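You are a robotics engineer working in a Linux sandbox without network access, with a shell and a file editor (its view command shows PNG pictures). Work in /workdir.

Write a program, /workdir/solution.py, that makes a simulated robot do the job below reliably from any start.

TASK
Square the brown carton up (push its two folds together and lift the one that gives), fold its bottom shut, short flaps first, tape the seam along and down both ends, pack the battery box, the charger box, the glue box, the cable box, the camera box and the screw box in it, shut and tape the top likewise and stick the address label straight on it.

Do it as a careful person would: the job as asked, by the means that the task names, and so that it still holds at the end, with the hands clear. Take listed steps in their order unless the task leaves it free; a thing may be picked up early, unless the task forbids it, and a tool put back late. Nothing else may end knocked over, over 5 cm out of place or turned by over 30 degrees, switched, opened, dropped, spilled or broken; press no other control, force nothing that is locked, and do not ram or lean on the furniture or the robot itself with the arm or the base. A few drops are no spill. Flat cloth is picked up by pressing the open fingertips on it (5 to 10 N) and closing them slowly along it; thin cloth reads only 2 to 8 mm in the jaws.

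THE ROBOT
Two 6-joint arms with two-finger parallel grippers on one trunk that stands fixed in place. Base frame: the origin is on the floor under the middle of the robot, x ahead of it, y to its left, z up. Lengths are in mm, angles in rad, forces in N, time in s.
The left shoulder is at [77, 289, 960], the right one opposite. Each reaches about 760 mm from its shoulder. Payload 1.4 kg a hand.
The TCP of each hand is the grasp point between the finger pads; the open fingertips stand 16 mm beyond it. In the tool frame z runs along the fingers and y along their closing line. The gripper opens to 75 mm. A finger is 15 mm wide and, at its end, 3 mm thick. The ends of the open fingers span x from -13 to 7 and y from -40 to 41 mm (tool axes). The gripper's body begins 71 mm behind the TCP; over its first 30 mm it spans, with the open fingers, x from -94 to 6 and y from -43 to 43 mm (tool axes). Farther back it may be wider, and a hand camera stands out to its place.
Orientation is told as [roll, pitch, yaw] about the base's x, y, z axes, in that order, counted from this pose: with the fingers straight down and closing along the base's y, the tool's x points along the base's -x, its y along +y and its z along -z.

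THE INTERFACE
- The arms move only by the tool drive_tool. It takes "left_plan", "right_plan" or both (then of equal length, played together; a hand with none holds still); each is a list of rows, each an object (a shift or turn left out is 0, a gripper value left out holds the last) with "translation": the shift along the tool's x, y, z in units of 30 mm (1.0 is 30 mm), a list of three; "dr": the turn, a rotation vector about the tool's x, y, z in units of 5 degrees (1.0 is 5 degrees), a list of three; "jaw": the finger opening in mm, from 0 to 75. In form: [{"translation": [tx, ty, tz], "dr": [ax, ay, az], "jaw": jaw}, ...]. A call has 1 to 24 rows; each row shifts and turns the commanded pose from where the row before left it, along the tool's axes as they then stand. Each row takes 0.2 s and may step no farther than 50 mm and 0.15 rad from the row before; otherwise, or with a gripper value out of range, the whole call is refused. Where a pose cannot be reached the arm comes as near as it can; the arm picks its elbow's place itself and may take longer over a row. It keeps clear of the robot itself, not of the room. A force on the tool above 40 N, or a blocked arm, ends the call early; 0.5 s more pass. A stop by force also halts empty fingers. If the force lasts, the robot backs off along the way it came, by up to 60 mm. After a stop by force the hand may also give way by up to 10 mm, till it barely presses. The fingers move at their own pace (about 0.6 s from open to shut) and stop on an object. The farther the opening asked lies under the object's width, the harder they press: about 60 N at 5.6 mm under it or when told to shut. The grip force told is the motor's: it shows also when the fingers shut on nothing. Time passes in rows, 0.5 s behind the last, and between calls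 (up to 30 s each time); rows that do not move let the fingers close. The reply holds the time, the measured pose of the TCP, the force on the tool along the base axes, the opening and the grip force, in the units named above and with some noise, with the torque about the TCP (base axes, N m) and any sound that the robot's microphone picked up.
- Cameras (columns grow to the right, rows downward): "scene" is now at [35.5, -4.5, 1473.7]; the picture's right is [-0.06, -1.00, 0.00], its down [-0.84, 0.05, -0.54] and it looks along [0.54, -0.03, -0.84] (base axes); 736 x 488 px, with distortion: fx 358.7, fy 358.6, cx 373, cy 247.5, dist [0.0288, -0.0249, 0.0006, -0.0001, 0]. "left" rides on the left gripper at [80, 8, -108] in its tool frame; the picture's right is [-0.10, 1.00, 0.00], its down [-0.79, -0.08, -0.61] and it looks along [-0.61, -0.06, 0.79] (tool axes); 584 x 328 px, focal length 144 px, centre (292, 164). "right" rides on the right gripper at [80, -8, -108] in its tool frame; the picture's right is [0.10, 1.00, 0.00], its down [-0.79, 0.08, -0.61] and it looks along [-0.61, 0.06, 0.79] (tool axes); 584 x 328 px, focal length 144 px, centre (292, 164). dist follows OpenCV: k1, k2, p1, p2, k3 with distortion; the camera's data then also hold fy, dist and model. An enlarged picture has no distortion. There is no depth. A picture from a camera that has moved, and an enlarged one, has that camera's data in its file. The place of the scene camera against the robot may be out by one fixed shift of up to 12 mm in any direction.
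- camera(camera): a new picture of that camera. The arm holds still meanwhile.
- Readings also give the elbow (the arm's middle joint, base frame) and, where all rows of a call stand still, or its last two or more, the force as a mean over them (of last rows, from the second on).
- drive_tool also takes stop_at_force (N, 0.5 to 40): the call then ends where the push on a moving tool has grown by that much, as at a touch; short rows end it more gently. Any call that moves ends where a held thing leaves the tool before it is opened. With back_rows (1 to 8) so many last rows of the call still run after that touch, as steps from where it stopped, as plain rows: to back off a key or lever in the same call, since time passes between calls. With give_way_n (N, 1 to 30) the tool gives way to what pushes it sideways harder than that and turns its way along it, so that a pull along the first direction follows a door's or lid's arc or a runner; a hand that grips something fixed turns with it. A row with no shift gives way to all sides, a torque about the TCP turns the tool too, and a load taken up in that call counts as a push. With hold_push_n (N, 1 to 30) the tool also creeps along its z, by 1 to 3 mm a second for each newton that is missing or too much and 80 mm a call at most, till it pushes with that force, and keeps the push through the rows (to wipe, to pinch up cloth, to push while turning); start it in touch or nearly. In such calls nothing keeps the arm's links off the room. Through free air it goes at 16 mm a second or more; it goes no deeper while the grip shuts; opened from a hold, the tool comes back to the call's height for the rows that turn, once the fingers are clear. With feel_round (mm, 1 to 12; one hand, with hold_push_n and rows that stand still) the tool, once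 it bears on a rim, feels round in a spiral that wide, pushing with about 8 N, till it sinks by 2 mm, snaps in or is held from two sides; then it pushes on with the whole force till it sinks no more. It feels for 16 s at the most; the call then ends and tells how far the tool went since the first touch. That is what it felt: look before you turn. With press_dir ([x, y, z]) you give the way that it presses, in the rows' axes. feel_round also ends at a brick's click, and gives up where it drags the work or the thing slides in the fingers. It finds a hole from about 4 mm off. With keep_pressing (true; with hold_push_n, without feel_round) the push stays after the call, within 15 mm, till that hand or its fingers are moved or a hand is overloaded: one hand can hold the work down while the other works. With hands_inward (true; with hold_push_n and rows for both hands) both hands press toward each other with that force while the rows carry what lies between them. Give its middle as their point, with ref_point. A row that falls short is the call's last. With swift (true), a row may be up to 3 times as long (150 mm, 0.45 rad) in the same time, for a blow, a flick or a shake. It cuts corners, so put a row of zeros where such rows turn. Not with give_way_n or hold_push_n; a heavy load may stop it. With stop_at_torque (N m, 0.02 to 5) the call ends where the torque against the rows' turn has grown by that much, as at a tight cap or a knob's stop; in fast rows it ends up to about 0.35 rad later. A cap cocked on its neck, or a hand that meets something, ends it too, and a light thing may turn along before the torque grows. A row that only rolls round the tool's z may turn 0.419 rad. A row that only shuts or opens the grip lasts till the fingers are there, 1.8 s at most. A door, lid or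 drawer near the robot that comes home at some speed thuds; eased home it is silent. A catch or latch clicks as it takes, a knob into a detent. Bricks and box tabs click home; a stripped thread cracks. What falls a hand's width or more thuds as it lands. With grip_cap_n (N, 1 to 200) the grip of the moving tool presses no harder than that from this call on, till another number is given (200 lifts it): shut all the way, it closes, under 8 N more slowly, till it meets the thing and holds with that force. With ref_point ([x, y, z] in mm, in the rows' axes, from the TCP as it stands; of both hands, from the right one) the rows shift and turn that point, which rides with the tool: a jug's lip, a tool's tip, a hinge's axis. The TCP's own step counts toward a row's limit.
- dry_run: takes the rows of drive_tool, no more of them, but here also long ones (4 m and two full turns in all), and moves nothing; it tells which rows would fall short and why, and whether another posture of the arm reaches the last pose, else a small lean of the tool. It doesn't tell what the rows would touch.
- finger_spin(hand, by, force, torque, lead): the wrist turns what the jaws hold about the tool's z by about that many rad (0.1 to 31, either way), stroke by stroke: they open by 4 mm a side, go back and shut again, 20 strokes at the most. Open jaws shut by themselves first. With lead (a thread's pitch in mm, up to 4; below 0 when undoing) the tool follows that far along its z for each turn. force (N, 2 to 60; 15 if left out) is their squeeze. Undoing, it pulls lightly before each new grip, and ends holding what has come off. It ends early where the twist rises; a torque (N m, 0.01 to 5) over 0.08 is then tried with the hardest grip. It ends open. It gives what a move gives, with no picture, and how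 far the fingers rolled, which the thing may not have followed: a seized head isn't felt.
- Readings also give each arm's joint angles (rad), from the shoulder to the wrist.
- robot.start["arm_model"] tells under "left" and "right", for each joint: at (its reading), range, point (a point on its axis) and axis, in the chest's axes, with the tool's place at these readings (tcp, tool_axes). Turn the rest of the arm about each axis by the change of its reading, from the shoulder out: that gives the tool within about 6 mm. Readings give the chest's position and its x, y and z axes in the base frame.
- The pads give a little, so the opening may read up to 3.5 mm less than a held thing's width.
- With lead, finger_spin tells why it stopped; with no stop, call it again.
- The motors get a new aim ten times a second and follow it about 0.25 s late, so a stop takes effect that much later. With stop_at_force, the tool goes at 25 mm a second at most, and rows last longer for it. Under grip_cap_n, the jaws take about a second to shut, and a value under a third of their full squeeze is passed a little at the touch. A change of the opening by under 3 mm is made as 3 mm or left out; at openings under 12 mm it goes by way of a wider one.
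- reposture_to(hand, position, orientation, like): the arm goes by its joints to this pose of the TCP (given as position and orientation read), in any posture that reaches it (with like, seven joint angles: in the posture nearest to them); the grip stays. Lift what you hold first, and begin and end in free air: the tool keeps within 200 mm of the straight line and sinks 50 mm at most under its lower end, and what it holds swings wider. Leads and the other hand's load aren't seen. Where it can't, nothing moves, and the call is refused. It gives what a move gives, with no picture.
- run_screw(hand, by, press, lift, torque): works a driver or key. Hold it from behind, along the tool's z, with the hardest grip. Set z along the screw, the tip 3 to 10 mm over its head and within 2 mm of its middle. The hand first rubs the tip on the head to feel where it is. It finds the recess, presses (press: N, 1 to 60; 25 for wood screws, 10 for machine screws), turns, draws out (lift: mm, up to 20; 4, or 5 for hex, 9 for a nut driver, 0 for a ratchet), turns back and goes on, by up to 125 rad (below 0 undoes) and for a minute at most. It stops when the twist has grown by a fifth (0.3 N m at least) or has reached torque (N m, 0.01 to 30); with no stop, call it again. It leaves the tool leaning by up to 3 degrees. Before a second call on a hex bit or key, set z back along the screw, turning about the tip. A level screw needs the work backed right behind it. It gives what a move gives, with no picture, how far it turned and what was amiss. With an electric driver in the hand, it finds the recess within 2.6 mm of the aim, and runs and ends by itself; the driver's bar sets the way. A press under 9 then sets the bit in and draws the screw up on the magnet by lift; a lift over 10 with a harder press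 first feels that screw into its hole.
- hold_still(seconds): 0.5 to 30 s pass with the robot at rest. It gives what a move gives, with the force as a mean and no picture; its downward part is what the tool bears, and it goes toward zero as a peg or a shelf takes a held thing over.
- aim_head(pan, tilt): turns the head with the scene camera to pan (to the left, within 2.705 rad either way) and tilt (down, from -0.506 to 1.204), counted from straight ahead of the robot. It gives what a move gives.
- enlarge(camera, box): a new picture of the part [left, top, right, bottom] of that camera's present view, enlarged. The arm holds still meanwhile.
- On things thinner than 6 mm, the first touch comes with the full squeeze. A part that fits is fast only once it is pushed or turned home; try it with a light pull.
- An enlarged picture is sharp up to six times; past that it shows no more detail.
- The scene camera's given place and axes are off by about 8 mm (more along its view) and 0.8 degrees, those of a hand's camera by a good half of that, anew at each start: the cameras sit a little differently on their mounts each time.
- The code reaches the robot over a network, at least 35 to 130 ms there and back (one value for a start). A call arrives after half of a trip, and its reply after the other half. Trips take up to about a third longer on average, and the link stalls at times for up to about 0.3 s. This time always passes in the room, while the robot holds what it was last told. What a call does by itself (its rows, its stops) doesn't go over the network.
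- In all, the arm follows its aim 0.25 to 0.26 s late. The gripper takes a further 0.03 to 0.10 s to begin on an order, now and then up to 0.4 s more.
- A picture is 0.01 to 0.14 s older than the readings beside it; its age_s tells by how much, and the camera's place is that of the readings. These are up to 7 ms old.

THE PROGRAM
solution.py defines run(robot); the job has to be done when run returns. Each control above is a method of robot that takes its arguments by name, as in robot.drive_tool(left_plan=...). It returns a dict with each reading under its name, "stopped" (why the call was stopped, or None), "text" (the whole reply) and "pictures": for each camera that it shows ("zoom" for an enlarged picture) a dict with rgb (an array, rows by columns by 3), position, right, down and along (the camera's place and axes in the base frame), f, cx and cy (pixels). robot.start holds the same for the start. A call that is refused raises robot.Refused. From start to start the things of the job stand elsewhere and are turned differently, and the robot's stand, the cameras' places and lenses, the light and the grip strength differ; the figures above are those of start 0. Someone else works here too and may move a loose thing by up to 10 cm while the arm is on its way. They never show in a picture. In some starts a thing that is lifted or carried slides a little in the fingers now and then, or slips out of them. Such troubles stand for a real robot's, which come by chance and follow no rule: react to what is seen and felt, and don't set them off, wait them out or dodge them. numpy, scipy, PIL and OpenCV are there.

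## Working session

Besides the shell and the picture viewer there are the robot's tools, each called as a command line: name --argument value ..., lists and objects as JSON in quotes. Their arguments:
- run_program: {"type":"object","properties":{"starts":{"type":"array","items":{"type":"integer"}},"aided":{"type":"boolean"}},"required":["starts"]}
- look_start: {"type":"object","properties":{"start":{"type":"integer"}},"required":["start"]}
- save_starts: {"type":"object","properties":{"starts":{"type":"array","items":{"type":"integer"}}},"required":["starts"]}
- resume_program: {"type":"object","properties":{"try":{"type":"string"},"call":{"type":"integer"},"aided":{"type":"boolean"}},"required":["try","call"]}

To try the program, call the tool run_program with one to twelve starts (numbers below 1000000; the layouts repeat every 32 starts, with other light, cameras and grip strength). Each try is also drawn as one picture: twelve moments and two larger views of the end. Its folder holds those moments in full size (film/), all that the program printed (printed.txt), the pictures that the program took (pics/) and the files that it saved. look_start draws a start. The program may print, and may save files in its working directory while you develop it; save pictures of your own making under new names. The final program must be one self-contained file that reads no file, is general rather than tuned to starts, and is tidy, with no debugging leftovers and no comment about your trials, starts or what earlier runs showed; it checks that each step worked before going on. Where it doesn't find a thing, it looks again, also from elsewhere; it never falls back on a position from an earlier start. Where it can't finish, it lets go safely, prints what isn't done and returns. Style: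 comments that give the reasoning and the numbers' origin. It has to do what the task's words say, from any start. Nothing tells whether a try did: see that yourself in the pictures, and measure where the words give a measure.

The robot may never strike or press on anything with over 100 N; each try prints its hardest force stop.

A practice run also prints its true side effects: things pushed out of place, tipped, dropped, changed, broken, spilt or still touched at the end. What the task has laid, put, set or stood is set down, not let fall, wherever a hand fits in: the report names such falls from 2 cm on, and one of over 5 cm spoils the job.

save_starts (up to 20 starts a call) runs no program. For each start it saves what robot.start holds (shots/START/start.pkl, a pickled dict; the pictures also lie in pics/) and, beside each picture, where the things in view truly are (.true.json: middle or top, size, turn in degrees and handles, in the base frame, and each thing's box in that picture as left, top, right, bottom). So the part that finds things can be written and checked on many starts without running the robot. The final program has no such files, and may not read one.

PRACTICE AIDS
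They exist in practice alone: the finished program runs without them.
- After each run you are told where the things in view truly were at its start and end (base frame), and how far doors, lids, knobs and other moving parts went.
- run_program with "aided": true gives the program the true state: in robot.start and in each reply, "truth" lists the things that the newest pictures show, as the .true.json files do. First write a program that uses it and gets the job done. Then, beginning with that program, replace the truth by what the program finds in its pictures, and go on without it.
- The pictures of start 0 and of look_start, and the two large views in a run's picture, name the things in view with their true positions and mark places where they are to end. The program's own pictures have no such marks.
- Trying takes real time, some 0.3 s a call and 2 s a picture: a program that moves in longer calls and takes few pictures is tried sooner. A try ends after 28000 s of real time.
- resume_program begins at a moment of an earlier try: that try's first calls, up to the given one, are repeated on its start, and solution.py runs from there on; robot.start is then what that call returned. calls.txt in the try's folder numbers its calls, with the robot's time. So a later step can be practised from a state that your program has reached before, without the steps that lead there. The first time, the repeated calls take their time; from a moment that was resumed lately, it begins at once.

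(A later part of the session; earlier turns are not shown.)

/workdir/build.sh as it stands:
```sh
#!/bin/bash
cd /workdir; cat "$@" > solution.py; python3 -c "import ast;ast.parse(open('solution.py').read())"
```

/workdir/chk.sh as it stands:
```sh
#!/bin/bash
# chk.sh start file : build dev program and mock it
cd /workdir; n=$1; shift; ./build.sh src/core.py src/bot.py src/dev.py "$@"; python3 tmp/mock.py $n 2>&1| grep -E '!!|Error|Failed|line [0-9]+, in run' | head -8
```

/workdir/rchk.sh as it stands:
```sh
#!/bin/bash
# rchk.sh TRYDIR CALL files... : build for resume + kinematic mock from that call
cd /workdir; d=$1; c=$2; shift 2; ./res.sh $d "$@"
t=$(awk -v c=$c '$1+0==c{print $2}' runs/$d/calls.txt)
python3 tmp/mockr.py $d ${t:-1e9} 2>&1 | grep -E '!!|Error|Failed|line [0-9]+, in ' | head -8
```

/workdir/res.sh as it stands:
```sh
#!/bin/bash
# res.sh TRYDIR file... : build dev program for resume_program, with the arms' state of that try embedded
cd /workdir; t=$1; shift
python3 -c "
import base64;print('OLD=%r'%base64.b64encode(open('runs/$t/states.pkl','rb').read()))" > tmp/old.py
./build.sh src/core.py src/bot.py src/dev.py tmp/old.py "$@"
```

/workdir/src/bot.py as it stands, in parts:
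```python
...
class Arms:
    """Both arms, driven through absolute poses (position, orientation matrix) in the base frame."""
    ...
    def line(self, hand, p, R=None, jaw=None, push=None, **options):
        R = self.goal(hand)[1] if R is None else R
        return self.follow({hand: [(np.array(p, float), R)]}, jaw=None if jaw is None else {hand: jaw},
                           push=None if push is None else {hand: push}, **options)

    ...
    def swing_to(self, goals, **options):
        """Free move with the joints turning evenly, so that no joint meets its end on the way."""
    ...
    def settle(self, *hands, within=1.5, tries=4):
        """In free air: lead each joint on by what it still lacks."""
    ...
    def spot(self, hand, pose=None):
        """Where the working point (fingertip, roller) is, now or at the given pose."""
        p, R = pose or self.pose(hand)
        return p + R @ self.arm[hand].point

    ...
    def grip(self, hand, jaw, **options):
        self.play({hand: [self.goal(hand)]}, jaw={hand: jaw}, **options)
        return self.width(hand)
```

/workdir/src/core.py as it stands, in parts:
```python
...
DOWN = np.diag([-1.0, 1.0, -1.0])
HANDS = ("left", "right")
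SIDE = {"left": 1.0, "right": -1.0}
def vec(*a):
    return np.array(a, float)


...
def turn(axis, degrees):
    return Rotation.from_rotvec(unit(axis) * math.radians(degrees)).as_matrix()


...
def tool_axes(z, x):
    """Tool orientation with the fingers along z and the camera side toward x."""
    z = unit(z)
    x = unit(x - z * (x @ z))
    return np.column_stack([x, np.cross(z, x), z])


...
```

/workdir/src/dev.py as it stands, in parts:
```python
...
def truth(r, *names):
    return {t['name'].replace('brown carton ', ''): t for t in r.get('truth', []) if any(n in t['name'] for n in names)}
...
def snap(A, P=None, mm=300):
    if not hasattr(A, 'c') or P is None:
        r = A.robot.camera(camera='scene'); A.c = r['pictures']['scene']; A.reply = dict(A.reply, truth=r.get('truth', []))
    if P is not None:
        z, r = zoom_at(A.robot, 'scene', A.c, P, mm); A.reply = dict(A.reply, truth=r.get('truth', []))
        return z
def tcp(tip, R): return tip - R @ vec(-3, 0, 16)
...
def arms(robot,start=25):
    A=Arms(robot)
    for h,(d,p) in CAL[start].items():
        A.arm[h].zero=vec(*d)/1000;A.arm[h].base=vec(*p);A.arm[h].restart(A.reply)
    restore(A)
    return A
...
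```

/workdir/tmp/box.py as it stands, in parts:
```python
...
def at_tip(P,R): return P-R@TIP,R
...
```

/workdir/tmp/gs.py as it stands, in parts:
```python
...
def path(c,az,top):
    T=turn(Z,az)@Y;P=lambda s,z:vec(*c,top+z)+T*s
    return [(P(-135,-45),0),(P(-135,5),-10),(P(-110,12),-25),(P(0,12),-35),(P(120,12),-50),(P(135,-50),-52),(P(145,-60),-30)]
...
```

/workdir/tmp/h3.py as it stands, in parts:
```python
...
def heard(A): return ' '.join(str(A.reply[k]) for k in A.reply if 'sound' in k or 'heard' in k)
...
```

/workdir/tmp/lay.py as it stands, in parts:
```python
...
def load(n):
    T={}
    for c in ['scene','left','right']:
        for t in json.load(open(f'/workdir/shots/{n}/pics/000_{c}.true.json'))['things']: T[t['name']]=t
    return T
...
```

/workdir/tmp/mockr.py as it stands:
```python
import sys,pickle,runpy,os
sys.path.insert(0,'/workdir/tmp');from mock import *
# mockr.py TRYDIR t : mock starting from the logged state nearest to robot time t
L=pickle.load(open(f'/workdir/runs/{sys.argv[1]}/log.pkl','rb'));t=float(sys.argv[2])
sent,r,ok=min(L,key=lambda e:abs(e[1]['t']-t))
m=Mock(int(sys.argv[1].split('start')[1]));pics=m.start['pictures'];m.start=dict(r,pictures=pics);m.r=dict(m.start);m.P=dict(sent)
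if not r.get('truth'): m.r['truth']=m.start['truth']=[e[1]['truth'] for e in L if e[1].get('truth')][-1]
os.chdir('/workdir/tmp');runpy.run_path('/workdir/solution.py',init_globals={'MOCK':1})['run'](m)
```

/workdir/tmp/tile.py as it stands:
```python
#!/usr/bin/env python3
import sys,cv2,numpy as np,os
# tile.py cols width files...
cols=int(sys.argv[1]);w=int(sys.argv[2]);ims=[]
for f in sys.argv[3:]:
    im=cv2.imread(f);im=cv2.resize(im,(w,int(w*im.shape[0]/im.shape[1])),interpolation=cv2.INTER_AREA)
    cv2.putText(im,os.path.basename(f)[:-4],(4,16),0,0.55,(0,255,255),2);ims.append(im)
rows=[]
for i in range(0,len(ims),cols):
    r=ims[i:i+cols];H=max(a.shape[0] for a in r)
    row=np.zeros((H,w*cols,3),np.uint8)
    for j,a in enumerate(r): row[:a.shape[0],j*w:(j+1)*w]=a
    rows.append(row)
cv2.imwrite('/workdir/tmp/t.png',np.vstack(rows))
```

View /workdir/tmp/t2.png

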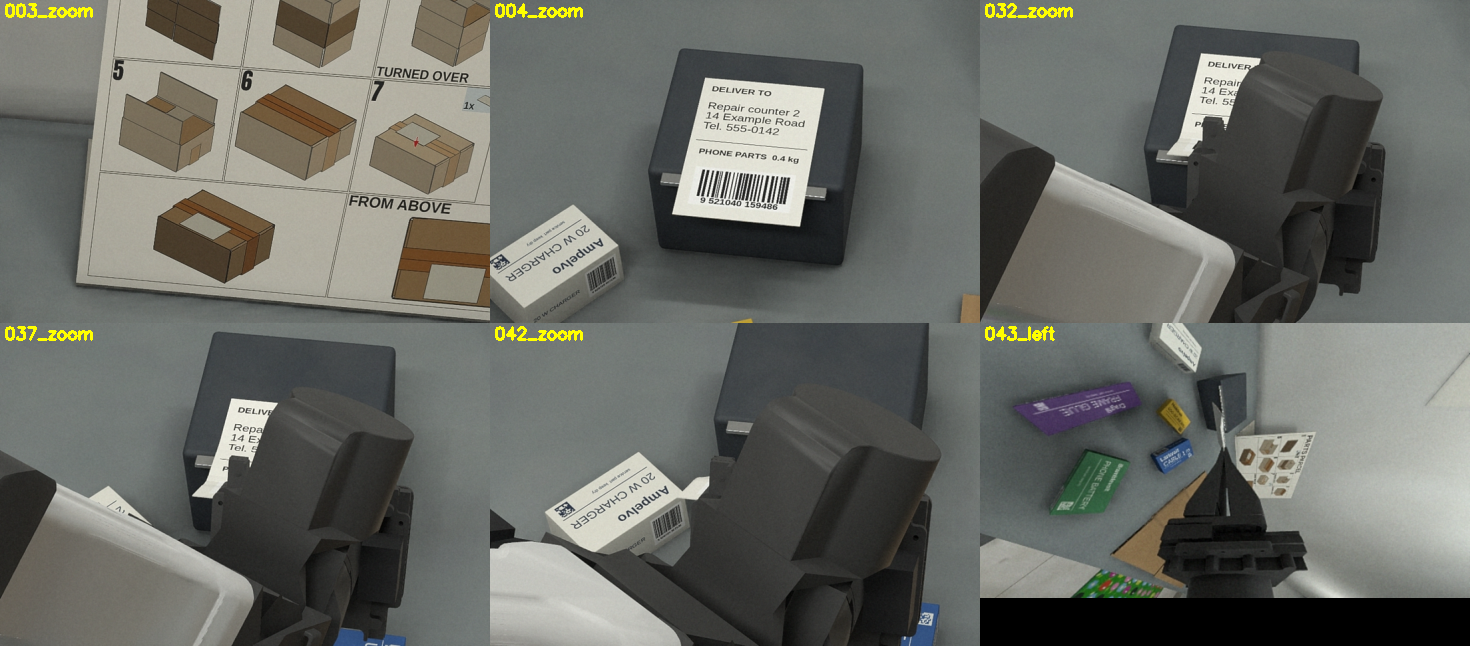

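View /workdir/tmp/t3.png

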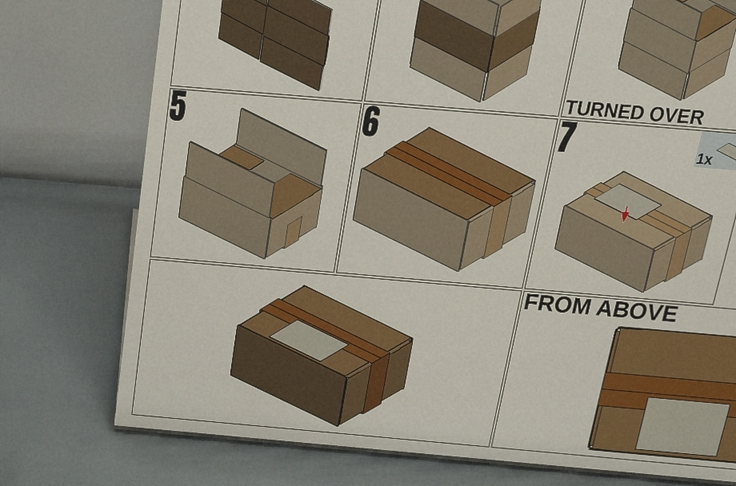

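```bash
cd /workdir
cat > tmp/k9.py <<'EOF'
def lab(A):
    t=truth(A.reply,'label').get('address label');return t and (t['centre'],t['yaw'],t.get('tilt'),t.get('foot_top_z'))
@logged
def run(robot):
    A=arms(robot);h='left';snap(A)
    K=turn(Z,-48);d=K@X;C=vec(440,-110,751);Rl=K@turn(Y,35)@tool_axes(X,Y)
    def pr(tag): print(tag,lab(A),*[(K.T@(A.spot(h)-C)).round() for h in HANDS],heard(A))
    W=lambda a,z,s=0:C+K@vec(a,s,z)
    A.swing_to({h:at_tip(W(-15,110),Rl)});A.line(h,*at_tip(W(-15,85),Rl));A.settle(h);pr('over')
    for a,z in ((-15,70),(-25,55),(-35,35),(-43,15),(-46,5)):
        A.line(h,*at_tip(W(a,z),Rl),step=6);pr((a,z))
    RR=turn(Z,0)@K@turn(Y,25)@turn(X,25)@turn(Z,0)@DOWN
    A.swing_to({'right':at_tip(W(45,40),RR)});A.line('right',*at_tip(W(45,8),RR),step=10);A.settle('right',within=2,tries=2)
    A.line('right',*at_tip(W(45,0),RR),push=-4*Z,step=4);pr('press');snap(A,C,150)
    A.line('right',*at_tip(W(0,0),RR),step=6);pr('wipe')
    A.grip(h,14);pr('open');A.line(h,*at_tip(W(-85,8),Rl),step=5);pr('out');A.line(h,*at_tip(W(-200,80),Rl));snap(A,C,150);pr('away')
    A.line('right',*at_tip(W(-55,0),RR),step=6);pr('wipe');A.line('right',*at_tip(W(-55,40),RR),push=0*Z,step=10);A.swing_to({'right':(vec(300,-450,950),DOWN)});snap(A,C,120);pr('end')
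EOF
tail -1 runs/058_start25/calls.txt; ./rchk.sh 058_start25 36 tmp/h2.py tmp/h3.py tmp/box.py tmp/k9.py
```

```text
36 43.4 s camera
```

resume_program --try "058_start25" --call 36 --aided true

```text
start 25: the program ran to its end; ended at 74 s after 23 calls; force stops 0; side effects: none; picture: runs/059_start25/film.png
truly, at the start (base frame, mm): battery box middle [387.0, 116.0, 749.0], turned -144.0 degrees; brown carton inside top [445.0, -105.0, 828.0], turned -90.0 degrees; charger box middle [601.0, 267.0, 757.0], turned 140.0 degrees; glue box middle [444.0, 211.0, 753.0], turned -178.0 degrees; cable box middle [515.0, 85.0, 752.0], turned -2.0 degrees; camera box middle [432.0, 336.0, 751.0], turned -15.0 degrees; screw box middle [550.0, 158.0, 750.0], turned -67.0 degrees; address label middle [665.0, 150.0, 815.0], turned -90.0 degrees; brown carton left bottom flap middle [400.0, -70.0, 749.0], turned to 0.0 degrees (shut 90.0, open 0.0); brown carton front bottom flap middle [396.0, -105.0, 742.0], turned to 0.0 degrees (shut 90.0, open 0.0); brown carton left wall middle [490.0, -70.0, 749.0], turned to 2.0 degrees (shut 90.0, open 0.0); brown carton back bottom flap middle [396.0, -275.0, 752.0], turned to 0.0 degrees (shut 90.0, open 0.0); brown carton back wall middle [490.0, -275.0, 752.0], turned to 178.0 degrees (shut 90.0, open 0.0); brown carton left top flap middle [580.0, -70.0, 749.0], turned to 0.0 degrees (shut 90.0, open 0.0); brown carton front top flap middle [584.0, -105.0, 742.0], turned to 0.0 degrees (shut 90.0, open 0.0); brown carton back top flap middle [584.0, -275.0, 752.0], turned to 0.0 degrees (shut 90.0, open 0.0)
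truly, at the end (base frame, mm): brown carton middle [409.0, -98.0, 742.0], turned -88.0 degrees; battery box middle [387.0, 116.0, 749.0], turned -144.0 degrees; brown carton inside top [364.0, -100.0, 828.0], turned -88.0 degrees; charger box middle [601.0, 267.0, 757.0], turned 140.0 degrees; glue box middle [444.0, 211.0, 753.0], turned -178.0 degrees; cable box middle [515.0, 85.0, 752.0], turned -2.0 degrees; camera box middle [432.0, 336.0, 751.0], turned -15.0 degrees; screw box middle [550.0, 158.0, 750.0], turned -67.0 degrees; address label middle [394.0, -61.0, 752.0], turned -137.0 degrees; brown carton left bottom flap middle [318.0, -66.0, 749.0], turned to -0.2 degrees (shut 90.0, open 0.0); brown carton left wall middle [407.0, -63.0, 749.0], turned to 2.0 degrees (shut 90.0, open 0.0); brown carton front bottom flap middle [315.0, -102.0, 742.0], turned to 0.5 degrees (shut 90.0, open 0.0); brown carton left top flap middle [497.0, -60.0, 749.0], turned to 0.0 degrees (shut 90.0, open 0.0); brown carton back bottom flap middle [321.0, -271.0, 752.0], turned to -0.2 degrees (shut 90.0, open 0.0); brown carton front top flap middle [502.0, -95.0, 742.0], turned to 0.0 degrees (shut 90.0, open 0.0); brown carton back wall middle [415.0, -268.0, 752.0], turned to 178.0 degrees (shut 90.0, open 0.0)
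truly, parts that move: brown carton left bottom flap turns from 90 (shut) to 0 (open) degrees: 0 at the start, -0.3 to 0 on the way, -0.2 at the end; brown carton front bottom flap turns from 90 (shut) to 0 (open) degrees: 0 at the start, 0 to 0.6 on the way, 0.5 at the end; brown carton left wall turns from 90 (shut) to 0 (open) degrees: 2 at the start, 2 to 2 on the way, 2 at the end; brown carton back bottom flap turns from 90 (shut) to 0 (open) degrees: 0 at the start, -0.2 to 0 on the way, -0.2 at the end; brown carton back wall turns from 90 (shut) to 0 (open) degrees: 178 at the start, 178 to 178 on the way, 178 at the end; brown carton left top flap turns from 90 (shut) to 0 (open) degrees: 0 at the start, 0 to 0 on the way, 0 at the end; brown carton front top flap turns from 90 (shut) to 0 (open) degrees: 0 at the start, 0 to 0 on the way, 0 at the end; brown carton back top flap turns from 90 (shut) to 0 (open) degrees: 0 at the start, 0 to 0 on the way, 0 at the end
restored 43.2 43.4
over ([450.0, -123.0, 801.0], -139.0, 47, [761.0, 841.0]) [-15.   1.  85.] [ 161. -331.  184.] 
(-15, 70) ([453.0, -126.0, 789.0], -140.0, 42, [752.0, 825.0]) [-15.   0.  69.] [ 161. -331.  184.] 
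(-25, 55) ([450.0, -121.0, 781.0], -139.0, 31, [752.0, 810.0]) [-26.  -0.  53.] [ 161. -331.  184.] 
(-35, 35) ([444.0, -115.0, 771.0], -139.0, 18, [752.0, 789.0]) [-37.  -0.  33.] [ 162. -331.  184.] 
(-43, 15) ([442.0, -112.0, 762.0], -139.0, 2, [750.0, 773.0]) [-43.   0.  16.] [ 162. -331.  184.] 
(-46, 5) ([443.0, -113.0, 761.0], -139.0, 2, [750.0, 772.0]) [-42.  -1.  15.] [ 162. -331.  184.] 
press ([442.0, -113.0, 761.0], -139.0, 2, [750.0, 772.0]) [-41.  -1.  15.] [46.  1.  1.] 
wipe ([443.0, -112.0, 760.0], -139.0, 2, [749.0, 772.0]) [-42.  -0.  15.] [28.  7.  1.] 
open ([440.0, -109.0, 755.0], -139.0, 2, [749.0, 761.0]) [-44.   0.   9.] [24.  8.  2.] 
out ([436.0, -104.0, 752.0], -138.0, 2, [748.0, 755.0]) [-87.   1.   7.] [19.  8.  1.] 
away ([436.0, -104.0, 752.0], -138.0, 2, [748.0, 755.0]) [-201.   -0.   79.] [18.  9.  1.] 
wipe ([398.0, -61.0, 752.0], -137.0, 2, [748.0, 755.0]) [-201.   -0.   79.] [-42.   8.   2.] 
end ([394.0, -61.0, 752.0], -137.0, 2, [748.0, 755.0]) [-201.   -0.   79.] [ 159. -331.  181.]
```

```bash
cd /workdir && python3 tmp/tile.py 3 490 $(ls runs/059_start25/pics/*zoom.png | tail -3)
```

```text
(no output)
```

View /workdir/tmp/t.png

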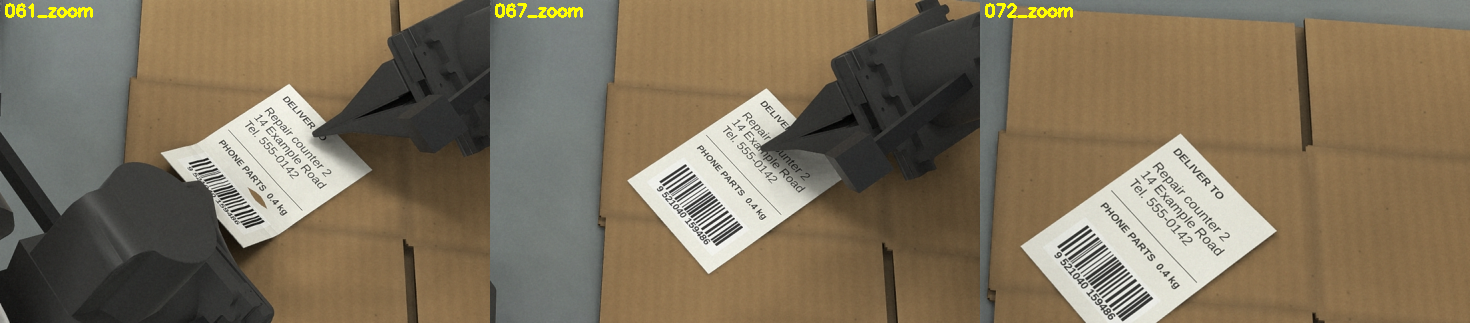

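```bash
cd /workdir
cat > tmp/col.py <<'EOF'
import sys,pickle,json;sys.path.insert(0,'tmp')
exec(open('src/core.py').read());from lay import load
np.set_printoptions(precision=2,suppress=True,linewidth=200)
def proj(c,P):
    d=np.asarray(P,float)-c['position'];return np.stack([c['cx']+c['f']*(d@c['right'])/(d@c['along']),c['cy']+c['f']*(d@c['down'])/(d@c['along'])],-1)
D={}
for n in range(32):
    S=pickle.load(open(f'shots/{n}/start.pkl','rb'))
    for cam,c in S['pictures'].items():
        T={t['name']:t for t in json.load(open(f'shots/{n}/pics/000_{cam}.true.json'))['things']}
        im=c['rgb'].astype(float);H,W=im.shape[:2]
        g=np.array([(x,y,740) for x in range(360,780,10) for y in range(-500,320,10)],float);g=g[(g-c['position'])@c['along']>30];uv=proj(c,g).astype(int);uv=uv[(uv>=0).all(1)&(uv<(W,H)).all(1)]
        if len(uv)<300: continue
        px=im[uv[:,1],uv[:,0]];ch=np.log(px+5);ch=ch[:,[0,2]]-ch[:,[1]]
        ok=(ch[:,0]<-.03)&(ch[:,0]>-.3)&(abs(ch[:,1])<.2)&(px[:,1]>60)&(px[:,1]<200)
        if ok.sum()<100: continue
        tab=np.median(px[ok],0);D.setdefault((cam=='scene','table'),[]).append(np.r_[np.log(tab[[0,2]]/tab[1]),tab[1]/100])
        for k,t in T.items():
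            if k.endswith('box') or k=='address label' or k=='brown carton left wall':
                b=t.get('box') or t.get('picture_box') or [v for kk,v in t.items() if 'box' in kk][0]
                l,u,r,d=b;w,h=r-l,d-u;p=im[max(0,int(u+h*.3)):int(d-h*.3)+1,max(0,int(l+w*.3)):int(r-w*.3)+1].reshape(-1,3)
                if len(p)<10: continue
                m=np.median(p,0)/tab;D.setdefault((cam=='scene',k),[]).append(np.r_[(m/m.sum()*3-1)[[0,2]],m.mean()])
for k,v in sorted(D.items()):
    v=np.array(v);print(k,len(v),*np.percentile(v,[10,50,90] if k[1]!='table' else [0,50,100],axis=0))
EOF
python3 tmp/col.py; cat tmp/mock.py; cat tmp/k1.py | head -20
```

```text
import sys,pickle,runpy,json,numpy as np
from scipy.spatial.transform import Rotation as Rot
sys.path.insert(0,'/workdir/src')
import core
class Mock:
    class Refused(Exception): pass
    def __init__(s,n):
        s.start=pickle.load(open(f'/workdir/shots/{n%32}/start.pkl','rb'))
        T={}
        for c in ['scene','left','right']:
            for t in json.load(open(f'/workdir/shots/{n%32}/pics/000_{c}.true.json'))['things']: T[t['name']]=t
        s.start['truth']=list(T.values())
        s.r=dict(s.start);s.n=0
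        s.P={h:core.read_pose(s.start,h) for h in core.HANDS}
    def drive_tool(s,left_plan=None,right_plan=None,**k):
        s.n+=1;r=dict(s.r)
        for h,pl in (('left',left_plan),('right',right_plan)):
            if not pl: continue
            assert len(pl)<=24
            p,R=s.P[h];said=False
            for i,row in enumerate(pl):
                t=np.array(row.get('translation',[0,0,0]))*30;d=np.radians(np.array(row.get('dr',[0,0,0]))*5)
                assert np.linalg.norm(t)<=50 and np.linalg.norm(d)<=.15,(t,d)
                p=p+R@t;R=R@core.from_rotvec(d)
                if 'jaw' in row: r[h+'_width']=row['jaw']
                if core.reach(h,p,R)<0 and not said: print('!!! call',s.n,h,'row',i,'unreachable',p.round(),core.joints_for(h,p,R));said=True
            s.P[h]=(p,R)
            q=core.joints_for(h,p,R)
            if q is not None: r[h+'_joint angles']=list(np.insert(q,2,0))
            r[h+'_position']=list(p);r[h+'_orientation']=list(Rot.from_matrix(R@core.DOWN.T).as_euler('xyz'))
        s.r=r;return r
    def __getattr__(s,name):
        def f(**k):
            s.n+=1
            r=dict(s.r);r['pictures']=dict(r['pictures']);r['pictures']['zoom']=r['pictures']['scene'];return r
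        return f
if __name__=='__main__':
    import os;os.chdir('/workdir/tmp')
    runpy.run_path('/workdir/solution.py',init_globals={'MOCK':1})['run'](Mock(int(sys.argv[1])))
@logged
def run(robot):
    A=arms(robot);h='right';A.arm[h].point=vec(196,25,3)
    A.swing_to({'left':(vec(300,450,1000),turn(Z,30)@DOWN)})
    A.swing_to({h:gun_pose(A,vec(420,-60,942),40,0)})
    p,R=A.arm[h].sent
    def dry(g):
        r=robot.dry_run(right_plan=rows_between(p,R,*g,1));return r['text']
    print(dry(gun_pose(A,vec(420,-60,950),40,0)))
    for az in (35,45,55):
        for top in (930,848):
            s=f'az{az} top{top}: '
            for cy in (30,-30,-90):
                for cx in (360,380,400,420,440,460,480,500):
                    t=dry(gun_pose(A,vec(cx,cy,top-50)+135*turn(Z,az)@Y,az,-55))
                    if 'short' not in t or 'no row' in t.lower(): break
                    last=t
                s+=f' y{cy}:x{cx}'
            print(s)
    print(last)Traceback (most recent call last):
  File "/workdir/tmp/col.py", line 20, in <module>
    b=t.get('box') or t.get('picture_box') or [v for kk,v in t.items() if 'box' in kk][0]
                                              ~~~~~~~~~~~~~~~~~~~~~~~~~~~~~~~~~~~~~~~~^^^
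IndexError: list index out of range
```

```bash
cd /workdir && python3 -c "
import json;d=json.load(open('shots/0/pics/000_scene.true.json'));print(d.keys());print(d['things'][0])
for t in d['things']:
    if 'carton' in t['name']: print({k:v for k,v in t.items() if k in('name','centre','top','size','yaw','pivot','axis','foot_top_z')})"; cat runs/049_start25/printed.txt | cut -c1-200 | tail -9
```

```text
dict_keys(['time_s', 'things'])
{'name': 'battery box', 'centre': [346.0, 21.0, 749.0], 'size': [88.0, 52.0, 18.0], 'yaw': -77.0, 'tilt': 0, 'foot_top_z': [740.0, 758.0], 'box': [337, 290, 382, 324]}
{'name': 'brown carton inside', 'top': [457.0, -125.0, 828.0], 'size': [228.0, 158.0], 'yaw': -102.0}
{'name': 'brown carton left bottom flap', 'centre': [420.0, -82.0, 749.0], 'axis': [-0.2, -0.98, 0.03], 'pivot': [462.0, -90.0, 749.0]}
{'name': 'brown carton front bottom flap', 'centre': [409.0, -115.0, 742.0], 'axis': [0.2, 0.98, 0.0], 'pivot': [451.0, -124.0, 742.0]}
{'name': 'brown carton back bottom flap', 'centre': [375.0, -282.0, 752.0], 'axis': [-0.2, -0.98, 0.0], 'pivot': [417.0, -290.0, 752.0]}
{'name': 'brown carton left wall', 'centre': [508.0, -100.0, 749.0], 'axis': [-0.98, 0.2, 0.0], 'pivot': [491.0, -183.0, 750.0]}
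{'name': 'brown carton back wall', 'centre': [467.0, -300.0, 752.0], 'axis': [-0.98, 0.2, 0.0], 'pivot': [443.0, -418.0, 750.0]}
{'name': 'brown carton left top flap', 'centre': [596.0, -118.0, 749.0], 'axis': [0.2, 0.98, -0.03], 'pivot': [554.0, -109.0, 749.0]}
every row is in reach
az35 top930:  y30:x420 y-30:x360 y-90:x360
az35 top848:  y30:x420 y-30:x380 y-90:x360
az45 top930:  y30:x360 y-30:x380 y-90:x360
az45 top848:  y30:x440 y-30:x380 y-90:x360
az55 top930:  y30:x400 y-30:x380 y-90:x360
az55 top848:  y30:x400 y-30:x380 y-90:x360
right hand would fall short: row 1 (row 1: the arm would meet the robot's body; short by 26.0 mm and 0.052 rad; no clear posture reaches the last pose from here; it does with the tool turned by [-0.17
```

```bash
cd /workdir && sed -i "s/b=t.get('box') or t.get('picture_box') or .*/b=t.get('box')\n                if not b: continue/" tmp/col.py && python3 - <<'EOF'
s=open('tmp/col.py').read()
s=s.replace("b=t.get('box')\n","b=t.get('box')\n                if 'wall' in k and (np.array(t['centre'])-c['position'])@c['along']>30: u,v=proj(c,t['centre']);b=[u-4,v-4,u+4,v+4]\n")
open('tmp/col.py','w').write(s)
EOF
python3 tmp/col.py; python3 - <<'EOF'
import pickle,numpy as np,sys
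exec(open('/workdir/src/core.py').read())
def show(run,i,pick):
    L=pickle.load(open(f'/workdir/runs/{run}/log.pkl','rb'));T={}
    for s,r,ok in L[i:]:
        for t in r.get('truth',[]):
            if 'carton' in t['name']: T[t['name'][13:]]=t
    for k,t in sorted(T.items()): print('  ',k,t.get('centre',t.get('top')),t.get('pivot',''),t.get('now',t.get('yaw')))
show('056_start25',-1,0)
import json
T={}
for c in ('scene','left','right'):
  for n in (25,):
    for t in json.load(open(f'/workdir/shots/{n}/pics/000_{c}.true.json'))['things']:
        if 'carton' in t['name']: T[t['name'][13:]]=t
for k,t in sorted(T.items()): print('  ',k,t.get('centre',t.get('top')),t.get('pivot',''),t.get('now',t.get('yaw')))
EOF
```

```text
(False, 'address label') 38 [ 0.04 -0.05  1.42] [ 0.05 -0.04  1.79] [ 0.06 -0.02  1.92]
(False, 'battery box') 56 [-0.22 -0.1   0.73] [-0.18 -0.08  0.79] [-0.14 -0.07  0.93]
(False, 'brown carton left wall') 57 [ 0.28 -0.3   0.91] [ 0.29 -0.29  1.  ] [ 0.31 -0.28  1.07]
(False, 'cable box') 52 [-0.38  0.26  0.78] [-0.29  0.36  0.9 ] [-0.23  0.45  1.08]
(False, 'camera box') 50 [ 0.56 -0.4   0.71] [ 0.65 -0.36  0.83] [ 0.73 -0.32  0.97]
(False, 'charger box') 55 [ 0.04 -0.05  1.38] [ 0.05 -0.04  1.64] [ 0.06 -0.03  1.78]
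(False, 'glue box') 54 [0.01 0.18 0.65] [0.03 0.22 0.77] [0.05 0.27 0.9 ]
(False, 'screw box') 55 [ 0.39 -0.6   0.92] [ 0.43 -0.57  1.09] [ 0.45 -0.51  1.21]
(False, 'table') 57 [-0.12 -0.05  0.92] [-0.06  0.01  1.2 ] [-0.03  0.1   1.82]
(True, 'address label') 28 [ 0.04 -0.05  1.68] [ 0.05 -0.04  1.83] [ 0.05 -0.03  1.91]
(True, 'battery box') 28 [-0.21 -0.09  0.77] [-0.18 -0.09  0.83] [-0.17 -0.08  0.9 ]
(True, 'brown carton left wall') 28 [ 0.05 -0.3   0.4 ] [ 0.29 -0.29  1.01] [ 0.3  -0.03  1.07]
(True, 'cable box') 28 [-0.37  0.3   0.85] [-0.31  0.37  0.93] [-0.25  0.45  1.03]
(True, 'camera box') 26 [ 0.62 -0.4   0.73] [ 0.66 -0.37  0.85] [ 0.71 -0.35  0.91]
(True, 'charger box') 27 [ 0.04 -0.05  1.58] [ 0.05 -0.04  1.72] [ 0.05 -0.03  1.8 ]
(True, 'glue box') 26 [0.02 0.2  0.7 ] [0.03 0.22 0.82] [0.04 0.25 0.88]
(True, 'screw box') 27 [ 0.4  -0.59  0.95] [ 0.42 -0.56  1.11] [ 0.44 -0.53  1.2 ]
(True, 'table') 28 [-0.12 -0.04  0.98] [-0.05  0.    1.18] [-0.04  0.06  1.57]
    [496.0, -64.0, 792.0]  -92.0
   back top flap [323.0, -55.0, 886.0] [323.0, -55.0, 843.0] 0.6
   left bottom flap [410.0, 19.0, 746.0] [413.0, 62.0, 746.0] 89.9
   left top flap [413.0, 62.0, 882.0] [413.0, 62.0, 839.0] 0.7
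   left wall [413.0, 62.0, 792.0] [328.0, 65.0, 792.0] 91.4
   right bottom flap [408.0, -138.0, 746.0] [406.0, -181.0, 746.0] 89.9
   right top flap [406.0, -181.0, 882.0] [406.0, -181.0, 839.0] 0.0
   right wall [406.0, -181.0, 792.0] [491.0, -184.0, 792.0] 91.4
   back bottom flap [396.0, -275.0, 752.0] [439.0, -275.0, 752.0] 0.0
   back top flap [584.0, -275.0, 752.0] [541.0, -275.0, 752.0] 0.0
   back wall [490.0, -275.0, 752.0] [490.0, -395.0, 750.0] 178.0
   front bottom flap [396.0, -105.0, 742.0] [439.0, -105.0, 742.0] 0.0
   front top flap [584.0, -105.0, 742.0] [541.0, -105.0, 742.0] 0.0
   inside [445.0, -105.0, 828.0]  -90.0
   left bottom flap [400.0, -70.0, 749.0] [443.0, -70.0, 749.0] 0.0
   left top flap [580.0, -70.0, 749.0] [537.0, -70.0, 749.0] 0.0
   left wall [490.0, -70.0, 749.0] [490.0, -155.0, 750.0] 2.0
```

```bash
cd /workdir
cat > tmp/c1.py <<'EOF'
def sd(a): return math.sin(math.radians(a))
def cd(a): return math.cos(math.radians(a))
VIEWS=[(330,260,900,-20,0,0,0),(400,130,880,-30,5,0,70),(400,60,900,-35,10,0,-70),(380,150,960,-35,35,0,0),(430,-20,900,-45,25,25,0),(350,120,900,-30,10,-35,-20),
       (450,60,930,-40,65,0,-90),(300,60,950,-45,-15,0,30),(470,250,900,-10,10,0,-45),(400,80,900,0,20,-42,0),(420,0,940,-45,75,0,90)]
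def view_pose(h,x,y,z,az,lean,side,roll):
    s=SIDE[h];R=turn(Z,s*az)@turn(Y,-lean)@turn(X,s*side)@turn(Z,s*roll)@DOWN
    return tcp(vec(x,s*y-(0 if s>0 else 80),z),R),R
def run(robot):
    A=Arms(robot);D=[]
    away=lambda h:(vec(150,SIDE[h]*540,1000),turn(Z,SIDE[h]*60)@DOWN)
    def keep(tag,r): D.append((tag,{k:v for k,v in r.items() if k!='text'},{k:v for k,v in A.reply.items() if k not in('text','pictures')}))
    A.swing_to({h:away(h) for h in HANDS},jaw={h:0 for h in HANDS});robot.aim_head(pan=-.15,tilt=1.0)
    keep('scene',robot.camera(camera='scene'))
    for box in ([120,130,420,329],[330,130,630,329],[436,150,736,349]): keep('zoom',robot.enlarge(camera='scene',box=box))
    for h in HANDS:
        for v in VIEWS:
            A.swing_to({h:view_pose(h,*v)});keep(h,robot.camera(camera=h))
        A.swing_to({h:away(h)})
    pickle.dump(D,open('views.pkl','wb'))
EOF
./chk.sh 20 tmp/c1.py
```

```text
  File "/workdir/solution.py", line 486, in run
    raise Failed(f"the {hand} hand cannot reach {np.round(goals[hand][0])}")
<run_path>.Failed: the left hand cannot reach [300.  58. 966.]
```

```bash
cd /workdir && sed -i 's/(300,60,950,-45,-15,0,30)/(280,120,900,-45,-12,0,30)/' tmp/c1.py && ./chk.sh 20 tmp/c1.py
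```

```text
(no output)
```

run_program --starts '[20,7,26,19,18]' --aided true

```text
start 20: the program ran to its end; ended at 82 s after 52 calls; force stops 0; side effects: none; picture: runs/060_start20/film.png
truly, at the start (base frame, mm): brown carton middle [395.0, -302.0, 742.0], turned -9.0 degrees; battery box middle [323.0, -38.0, 749.0], turned -24.0 degrees; brown carton inside top [389.0, -346.0, 828.0], turned -9.0 degrees; charger box middle [346.0, 79.0, 757.0], turned -108.0 degrees; glue box middle [499.0, 49.0, 753.0], turned -120.0 degrees; cable box middle [452.0, -96.0, 752.0], turned 103.0 degrees; camera box middle [543.0, -86.0, 751.0], turned -55.0 degrees; screw box middle [578.0, 164.0, 750.0], turned -51.0 degrees; address label middle [633.0, -51.0, 815.0], turned -83.0 degrees; brown carton left wall middle [361.0, -297.0, 749.0], turned to 2.0 degrees (shut 90.0, open 0.0); brown carton left top flap middle [375.0, -208.0, 749.0], turned to 0.0 degrees (shut 90.0, open 0.0); brown carton left bottom flap middle [347.0, -385.0, 749.0], turned to 0.0 degrees (shut 90.0, open 0.0); brown carton front top flap middle [410.0, -209.0, 742.0], turned to 0.0 degrees (shut 90.0, open 0.0); brown carton front bottom flap middle [381.0, -395.0, 742.0], turned to 0.0 degrees (shut 90.0, open 0.0); brown carton back wall middle [563.0, -328.0, 752.0], turned to 178.0 degrees (shut 90.0, open 0.0); brown carton back top flap middle [578.0, -235.0, 752.0], turned to 0.0 degrees (shut 90.0, open 0.0)
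truly, at the end (base frame, mm): brown carton middle [395.0, -302.0, 742.0], turned -9.0 degrees; battery box middle [323.0, -38.0, 749.0], turned -24.0 degrees; brown carton inside top [389.0, -346.0, 828.0], turned -9.0 degrees; charger box middle [346.0, 79.0, 757.0], turned -108.0 degrees; glue box middle [499.0, 49.0, 753.0], turned -120.0 degrees; cable box middle [452.0, -96.0, 752.0], turned 103.0 degrees; camera box middle [543.0, -86.0, 751.0], turned -55.0 degrees; screw box middle [578.0, 164.0, 750.0], turned -51.0 degrees; address label middle [633.0, -51.0, 815.0], turned -83.0 degrees; brown carton left bottom flap middle [347.0, -385.0, 749.0], turned to 0.0 degrees (shut 90.0, open 0.0); brown carton front bottom flap middle [381.0, -395.0, 742.0], turned to 0.0 degrees (shut 90.0, open 0.0); brown carton left wall middle [361.0, -297.0, 749.0], turned to 2.0 degrees (shut 90.0, open 0.0)
truly, parts that move: brown carton left wall turns from 90 (shut) to 0 (open) degrees: 2 at the start, 2 to 2 on the way, 2 at the end; brown carton left top flap turns from 90 (shut) to 0 (open) degrees: 0 at the start, 0 to 0 on the way, 0 at the end; brown carton left bottom flap turns from 90 (shut) to 0 (open) degrees: 0 at the start, 0 to 0 on the way, 0 at the end; brown carton front top flap turns from 90 (shut) to 0 (open) degrees: 0 at the start, 0 to 0 on the way, 0 at the end; brown carton front bottom flap turns from 90 (shut) to 0 (open) degrees: 0 at the start, 0 to 0 on the way, 0 at the end; brown carton back wall turns from 90 (shut) to 0 (open) degrees: 178 at the start, 178 to 178 on the way, 178 at the end; brown carton back top flap turns from 90 (shut) to 0 (open) degrees: 0 at the start, 0 to 0 on the way, 0 at the end; brown carton back bottom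 flap turns from 90 (shut) to 0 (open) degrees: 0 at the start, 0 to 0 on the way, 0 at the end

start 7: the program ran to its end; ended at 88 s after 52 calls; force stops 0; side effects: none; picture: runs/060_start7/film.png
truly, at the start (base frame, mm): brown carton middle [470.0, -71.0, 742.0], turned -88.0 degrees; battery box middle [548.0, 251.0, 749.0], turned 145.0 degrees; brown carton inside top [426.0, -72.0, 828.0], turned -88.0 degrees; charger box middle [555.0, 368.0, 757.0], turned 29.0 degrees; glue box middle [422.0, 217.0, 753.0], turned 10.0 degrees; cable box middle [505.0, 136.0, 752.0], turned 14.0 degrees; camera box middle [673.0, 345.0, 751.0], turned 42.0 degrees; screw box middle [409.0, 397.0, 750.0], turned 131.0 degrees; address label middle [756.0, 189.0, 815.0], turned -84.0 degrees; brown carton left bottom flap middle [379.0, -39.0, 749.0], turned to 0.0 degrees (shut 90.0, open 0.0); brown carton front bottom flap middle [376.0, -74.0, 742.0], turned to 0.0 degrees (shut 90.0, open 0.0); brown carton left wall middle [469.0, -36.0, 749.0], turned to 2.0 degrees (shut 90.0, open 0.0); brown carton back bottom flap middle [383.0, -244.0, 752.0], turned to 0.0 degrees (shut 90.0, open 0.0); brown carton left top flap middle [559.0, -32.0, 749.0], turned to 0.0 degrees (shut 90.0, open 0.0); brown carton back wall middle [476.0, -240.0, 752.0], turned to 178.0 degrees (shut 90.0, open 0.0); brown carton back top flap middle [570.0, -237.0, 752.0], turned to 0.0 degrees (shut 90.0, open 0.0)
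truly, at the end (base frame, mm): brown carton middle [470.0, -71.0, 742.0], turned -88.0 degrees; battery box middle [548.0, 251.0, 749.0], turned 145.0 degrees; brown carton inside top [426.0, -72.0, 828.0], turned -88.0 degrees; charger box middle [555.0, 368.0, 757.0], turned 29.0 degrees; glue box middle [422.0, 217.0, 753.0], turned 10.0 degrees; cable box middle [505.0, 136.0, 752.0], turned 14.0 degrees; camera box middle [673.0, 345.0, 751.0], turned 42.0 degrees; screw box middle [409.0, 397.0, 750.0], turned 131.0 degrees; address label middle [756.0, 189.0, 815.0], turned -84.0 degrees; brown carton right bottom flap middle [388.0, -279.0, 745.0], turned to -0.0 degrees (shut 90.0, open 0.0)
truly, parts that move: brown carton left bottom flap turns from 90 (shut) to 0 (open) degrees: 0 at the start, 0 to 0 on the way, 0 at the end; brown carton front bottom flap turns from 90 (shut) to 0 (open) degrees: 0 at the start, 0 to 0 on the way, 0 at the end; brown carton left wall turns from 90 (shut) to 0 (open) degrees: 2 at the start, 2 to 2 on the way, 2 at the end; brown carton back bottom flap turns from 90 (shut) to 0 (open) degrees: 0 at the start, 0 to 0 on the way, 0 at the end; brown carton left top flap turns from 90 (shut) to 0 (open) degrees: 0 at the start, 0 to 0 on the way, 0 at the end; brown carton back wall turns from 90 (shut) to 0 (open) degrees: 178 at the start, 178 to 178 on the way, 178 at the end; brown carton back top flap turns from 90 (shut) to 0 (open) degrees: 0 at the start, 0 to 0 on the way, 0 at the end; brown carton front top flap turns from 90 (shut) to 0 (open) degrees: 0 at the start, 0 to 0 on the way, 0 at the end

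start 26: the program ran to its end; ended at 83 s after 52 calls; force stops 0; side effects: none; picture: runs/060_start26/film.png
truly, at the start (base frame, mm): brown carton middle [390.0, -155.0, 742.0], turned -90.0 degrees; battery box middle [256.0, 39.0, 749.0], turned 30.0 degrees; brown carton inside top [345.0, -155.0, 828.0], turned -90.0 degrees; charger box middle [313.0, 295.0, 757.0], turned 63.0 degrees; glue box middle [221.0, 191.0, 753.0], turned -89.0 degrees; cable box middle [287.0, 148.0, 752.0], turned 101.0 degrees; camera box middle [505.0, 207.0, 751.0], turned 126.0 degrees; screw box middle [414.0, 137.0, 750.0], turned -177.0 degrees; address label middle [565.0, 100.0, 815.0], turned -90.0 degrees; brown carton left bottom flap middle [300.0, -120.0, 749.0], turned to 0.0 degrees (shut 90.0, open 0.0); brown carton front bottom flap middle [296.0, -155.0, 742.0], turned to 0.0 degrees (shut 90.0, open 0.0); brown carton left wall middle [390.0, -120.0, 749.0], turned to 2.0 degrees (shut 90.0, open 0.0); brown carton left top flap middle [480.0, -120.0, 749.0], turned to 0.0 degrees (shut 90.0, open 0.0); brown carton front top flap middle [484.0, -155.0, 742.0], turned to 0.0 degrees (shut 90.0, open 0.0); brown carton back bottom flap middle [296.0, -325.0, 752.0], turned to 0.0 degrees (shut 90.0, open 0.0); brown carton back wall middle [390.0, -325.0, 752.0], turned to 178.0 degrees (shut 90.0, open 0.0)
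truly, at the end (base frame, mm): brown carton middle [390.0, -155.0, 742.0], turned -90.0 degrees; battery box middle [256.0, 39.0, 749.0], turned 30.0 degrees; brown carton inside top [345.0, -155.0, 828.0], turned -90.0 degrees; charger box middle [313.0, 295.0, 757.0], turned 63.0 degrees; glue box middle [221.0, 191.0, 753.0], turned -89.0 degrees; cable box middle [287.0, 148.0, 752.0], turned 101.0 degrees; camera box middle [505.0, 207.0, 751.0], turned 126.0 degrees; screw box middle [414.0, 137.0, 750.0], turned -177.0 degrees; address label middle [565.0, 100.0, 815.0], turned -90.0 degrees; brown carton back bottom flap middle [296.0, -325.0, 752.0], turned to 0.0 degrees (shut 90.0, open 0.0); red tape gun middle [399.0, -623.0, 769.0], turned 5.0 degrees; brown carton back wall middle [390.0, -325.0, 752.0], turned to 178.0 degrees (shut 90.0, open 0.0)
truly, parts that move: brown carton left bottom flap turns from 90 (shut) to 0 (open) degrees: 0 at the start, 0 to 0 on the way, 0 at the end; brown carton front bottom flap turns from 90 (shut) to 0 (open) degrees: 0 at the start, 0 to 0 on the way, 0 at the end; brown carton left wall turns from 90 (shut) to 0 (open) degrees: 2 at the start, 2 to 2 on the way, 2 at the end; brown carton left top flap turns from 90 (shut) to 0 (open) degrees: 0 at the start, 0 to 0 on the way, 0 at the end; brown carton front top flap turns from 90 (shut) to 0 (open) degrees: 0 at the start, 0 to 0 on the way, 0 at the end; brown carton back bottom flap turns from 90 (shut) to 0 (open) degrees: 0 at the start, 0 to 0 on the way, 0 at the end; brown carton back wall turns from 90 (shut) to 0 (open) degrees: 178 at the start, 178 to 178 on the way, 178 at the end; brown carton back top flap turns from 90 (shut) to 0 (open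) degrees: 0 at the start, 0 to 0 on the way, 0 at the end

start 19: the program ran to its end; ended at 86 s after 52 calls; force stops 0; side effects: none; picture: runs/060_start19/film.png
truly, at the start (base frame, mm): battery box middle [333.0, 139.0, 749.0], turned -29.0 degrees; brown carton inside top [439.0, -35.0, 828.0], turned -75.0 degrees; charger box middle [343.0, 254.0, 757.0], turned -23.0 degrees; glue box middle [514.0, 265.0, 753.0], turned 80.0 degrees; cable box middle [321.0, 376.0, 752.0], turned -53.0 degrees; camera box middle [673.0, 101.0, 751.0], turned -119.0 degrees; screw box middle [441.0, 265.0, 750.0], turned 91.0 degrees; address label middle [633.0, 225.0, 815.0], turned -80.0 degrees; brown carton left bottom flap middle [386.0, -13.0, 749.0], turned to 0.0 degrees (shut 90.0, open 0.0); brown carton front bottom flap middle [391.0, -48.0, 742.0], turned to 0.0 degrees (shut 90.0, open 0.0); brown carton left wall middle [473.0, 11.0, 749.0], turned to 2.0 degrees (shut 90.0, open 0.0); brown carton back bottom flap middle [436.0, -212.0, 752.0], turned to 0.0 degrees (shut 90.0, open 0.0); brown carton back wall middle [526.0, -187.0, 752.0], turned to 178.0 degrees (shut 90.0, open 0.0); brown carton left top flap middle [560.0, 34.0, 749.0], turned to 0.0 degrees (shut 90.0, open 0.0); label feeder middle [659.0, 230.0, 777.0], turned -80.0 degrees; brown carton back top flap middle [617.0, -163.0, 752.0], turned to 0.0 degrees (shut 90.0, open 0.0)
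truly, at the end (base frame, mm): brown carton middle [482.0, -23.0, 742.0], turned -75.0 degrees; battery box middle [333.0, 139.0, 749.0], turned -29.0 degrees; brown carton inside top [439.0, -35.0, 828.0], turned -75.0 degrees; charger box middle [343.0, 254.0, 757.0], turned -23.0 degrees; glue box middle [514.0, 265.0, 753.0], turned 80.0 degrees; cable box middle [321.0, 376.0, 752.0], turned -53.0 degrees; camera box middle [673.0, 101.0, 751.0], turned -119.0 degrees; screw box middle [441.0, 265.0, 750.0], turned 91.0 degrees; address label middle [633.0, 225.0, 815.0], turned -80.0 degrees
truly, parts that move: brown carton left bottom flap turns from 90 (shut) to 0 (open) degrees: 0 at the start, 0 to 0 on the way, 0 at the end; brown carton front bottom flap turns from 90 (shut) to 0 (open) degrees: 0 at the start, 0 to 0 on the way, 0 at the end; brown carton left wall turns from 90 (shut) to 0 (open) degrees: 2 at the start, 2 to 2 on the way, 2 at the end; brown carton back bottom flap turns from 90 (shut) to 0 (open) degrees: 0 at the start, 0 to 0 on the way, 0 at the end; brown carton back wall turns from 90 (shut) to 0 (open) degrees: 178 at the start, 178 to 178 on the way, 178 at the end; brown carton left top flap turns from 90 (shut) to 0 (open) degrees: 0 at the start, 0 to 0 on the way, 0 at the end; brown carton back top flap turns from 90 (shut) to 0 (open) degrees: 0 at the start, 0 to 0 on the way, 0 at the end; brown carton front top flap turns from 90 (shut) to 0 (open) degrees: 0 at the start, 0 to 0 on the way, 0 at the end

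start 18: the program ran to its end; ended at 86 s after 52 calls; force stops 0; side effects: none; picture: runs/060_start18/film.png
truly, at the start (base frame, mm): brown carton middle [364.0, -332.0, 742.0], turned -91.0 degrees; battery box middle [304.0, -118.0, 749.0], turned 38.0 degrees; brown carton inside top [320.0, -331.0, 828.0], turned -91.0 degrees; charger box middle [377.0, 21.0, 757.0], turned 16.0 degrees; glue box middle [275.0, 40.0, 753.0], turned 54.0 degrees; cable box middle [442.0, -74.0, 752.0], turned -14.0 degrees; camera box middle [328.0, 143.0, 751.0], turned 112.0 degrees; screw box middle [482.0, 42.0, 750.0], turned -46.0 degrees; address label middle [581.0, 20.0, 815.0], turned -90.0 degrees; brown carton left bottom flap middle [275.0, -295.0, 749.0], turned to 0.0 degrees (shut 90.0, open 0.0); brown carton front bottom flap middle [271.0, -330.0, 742.0], turned to 0.0 degrees (shut 90.0, open 0.0); brown carton left wall middle [365.0, -297.0, 749.0], turned to 2.0 degrees (shut 90.0, open 0.0); brown carton left top flap middle [455.0, -299.0, 749.0], turned to 0.0 degrees (shut 90.0, open 0.0); brown carton front top flap middle [458.0, -335.0, 742.0], turned to 0.0 degrees (shut 90.0, open 0.0); brown carton back bottom flap middle [267.0, -500.0, 752.0], turned to 0.0 degrees (shut 90.0, open 0.0); brown carton back wall middle [360.0, -502.0, 752.0], turned to 178.0 degrees (shut 90.0, open 0.0)
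truly, at the end (base frame, mm): brown carton middle [364.0, -332.0, 742.0], turned -91.0 degrees; battery box middle [304.0, -118.0, 749.0], turned 38.0 degrees; brown carton inside top [320.0, -331.0, 828.0], turned -91.0 degrees; charger box middle [377.0, 21.0, 757.0], turned 16.0 degrees; glue box middle [275.0, 40.0, 753.0], turned 54.0 degrees; cable box middle [442.0, -74.0, 752.0], turned -14.0 degrees; camera box middle [328.0, 143.0, 751.0], turned 112.0 degrees; screw box middle [482.0, 42.0, 750.0], turned -46.0 degrees; address label middle [581.0, 20.0, 815.0], turned -90.0 degrees; brown carton back bottom flap middle [267.0, -500.0, 752.0], turned to 0.0 degrees (shut 90.0, open 0.0); brown carton back wall middle [360.0, -502.0, 752.0], turned to 178.0 degrees (shut 90.0, open 0.0); brown carton front bottom flap middle [271.0, -330.0, 742.0], turned to 0.0 degrees (shut 90.0, open 0.0); brown carton left bottom flap middle [275.0, -295.0, 749.0], turned to 0.0 degrees (shut 90.0, open 0.0); brown carton back top flap middle [454.0, -504.0, 752.0], turned to 0.0 degrees (shut 90.0, open 0.0); red tape gun middle [439.0, -684.0, 769.0], turned -2.0 degrees; brown carton left wall middle [365.0, -297.0, 749.0], turned to 2.0 degrees (shut 90.0, open 0.0)
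truly, parts that move: brown carton left bottom flap turns from 90 (shut) to 0 (open) degrees: 0 at the start, 0 to 0 on the way, 0 at the end; brown carton front bottom flap turns from 90 (shut) to 0 (open) degrees: 0 at the start, 0 to 0 on the way, 0 at the end; brown carton left wall turns from 90 (shut) to 0 (open) degrees: 2 at the start, 2 to 2 on the way, 2 at the end; brown carton left top flap turns from 90 (shut) to 0 (open) degrees: 0 at the start, 0 to 0 on the way, 0 at the end; brown carton front top flap turns from 90 (shut) to 0 (open) degrees: 0 at the start, 0 to 0 on the way, 0 at the end; brown carton back bottom flap turns from 90 (shut) to 0 (open) degrees: 0 at the start, 0 to 0 on the way, 0 at the end; brown carton back wall turns from 90 (shut) to 0 (open) degrees: 178 at the start, 178 to 178 on the way, 178 at the end; brown carton back top flap turns from 90 (shut) to 0 (open) degrees: 0 at the start, 0 to 0 on the way, 0 at the end
```

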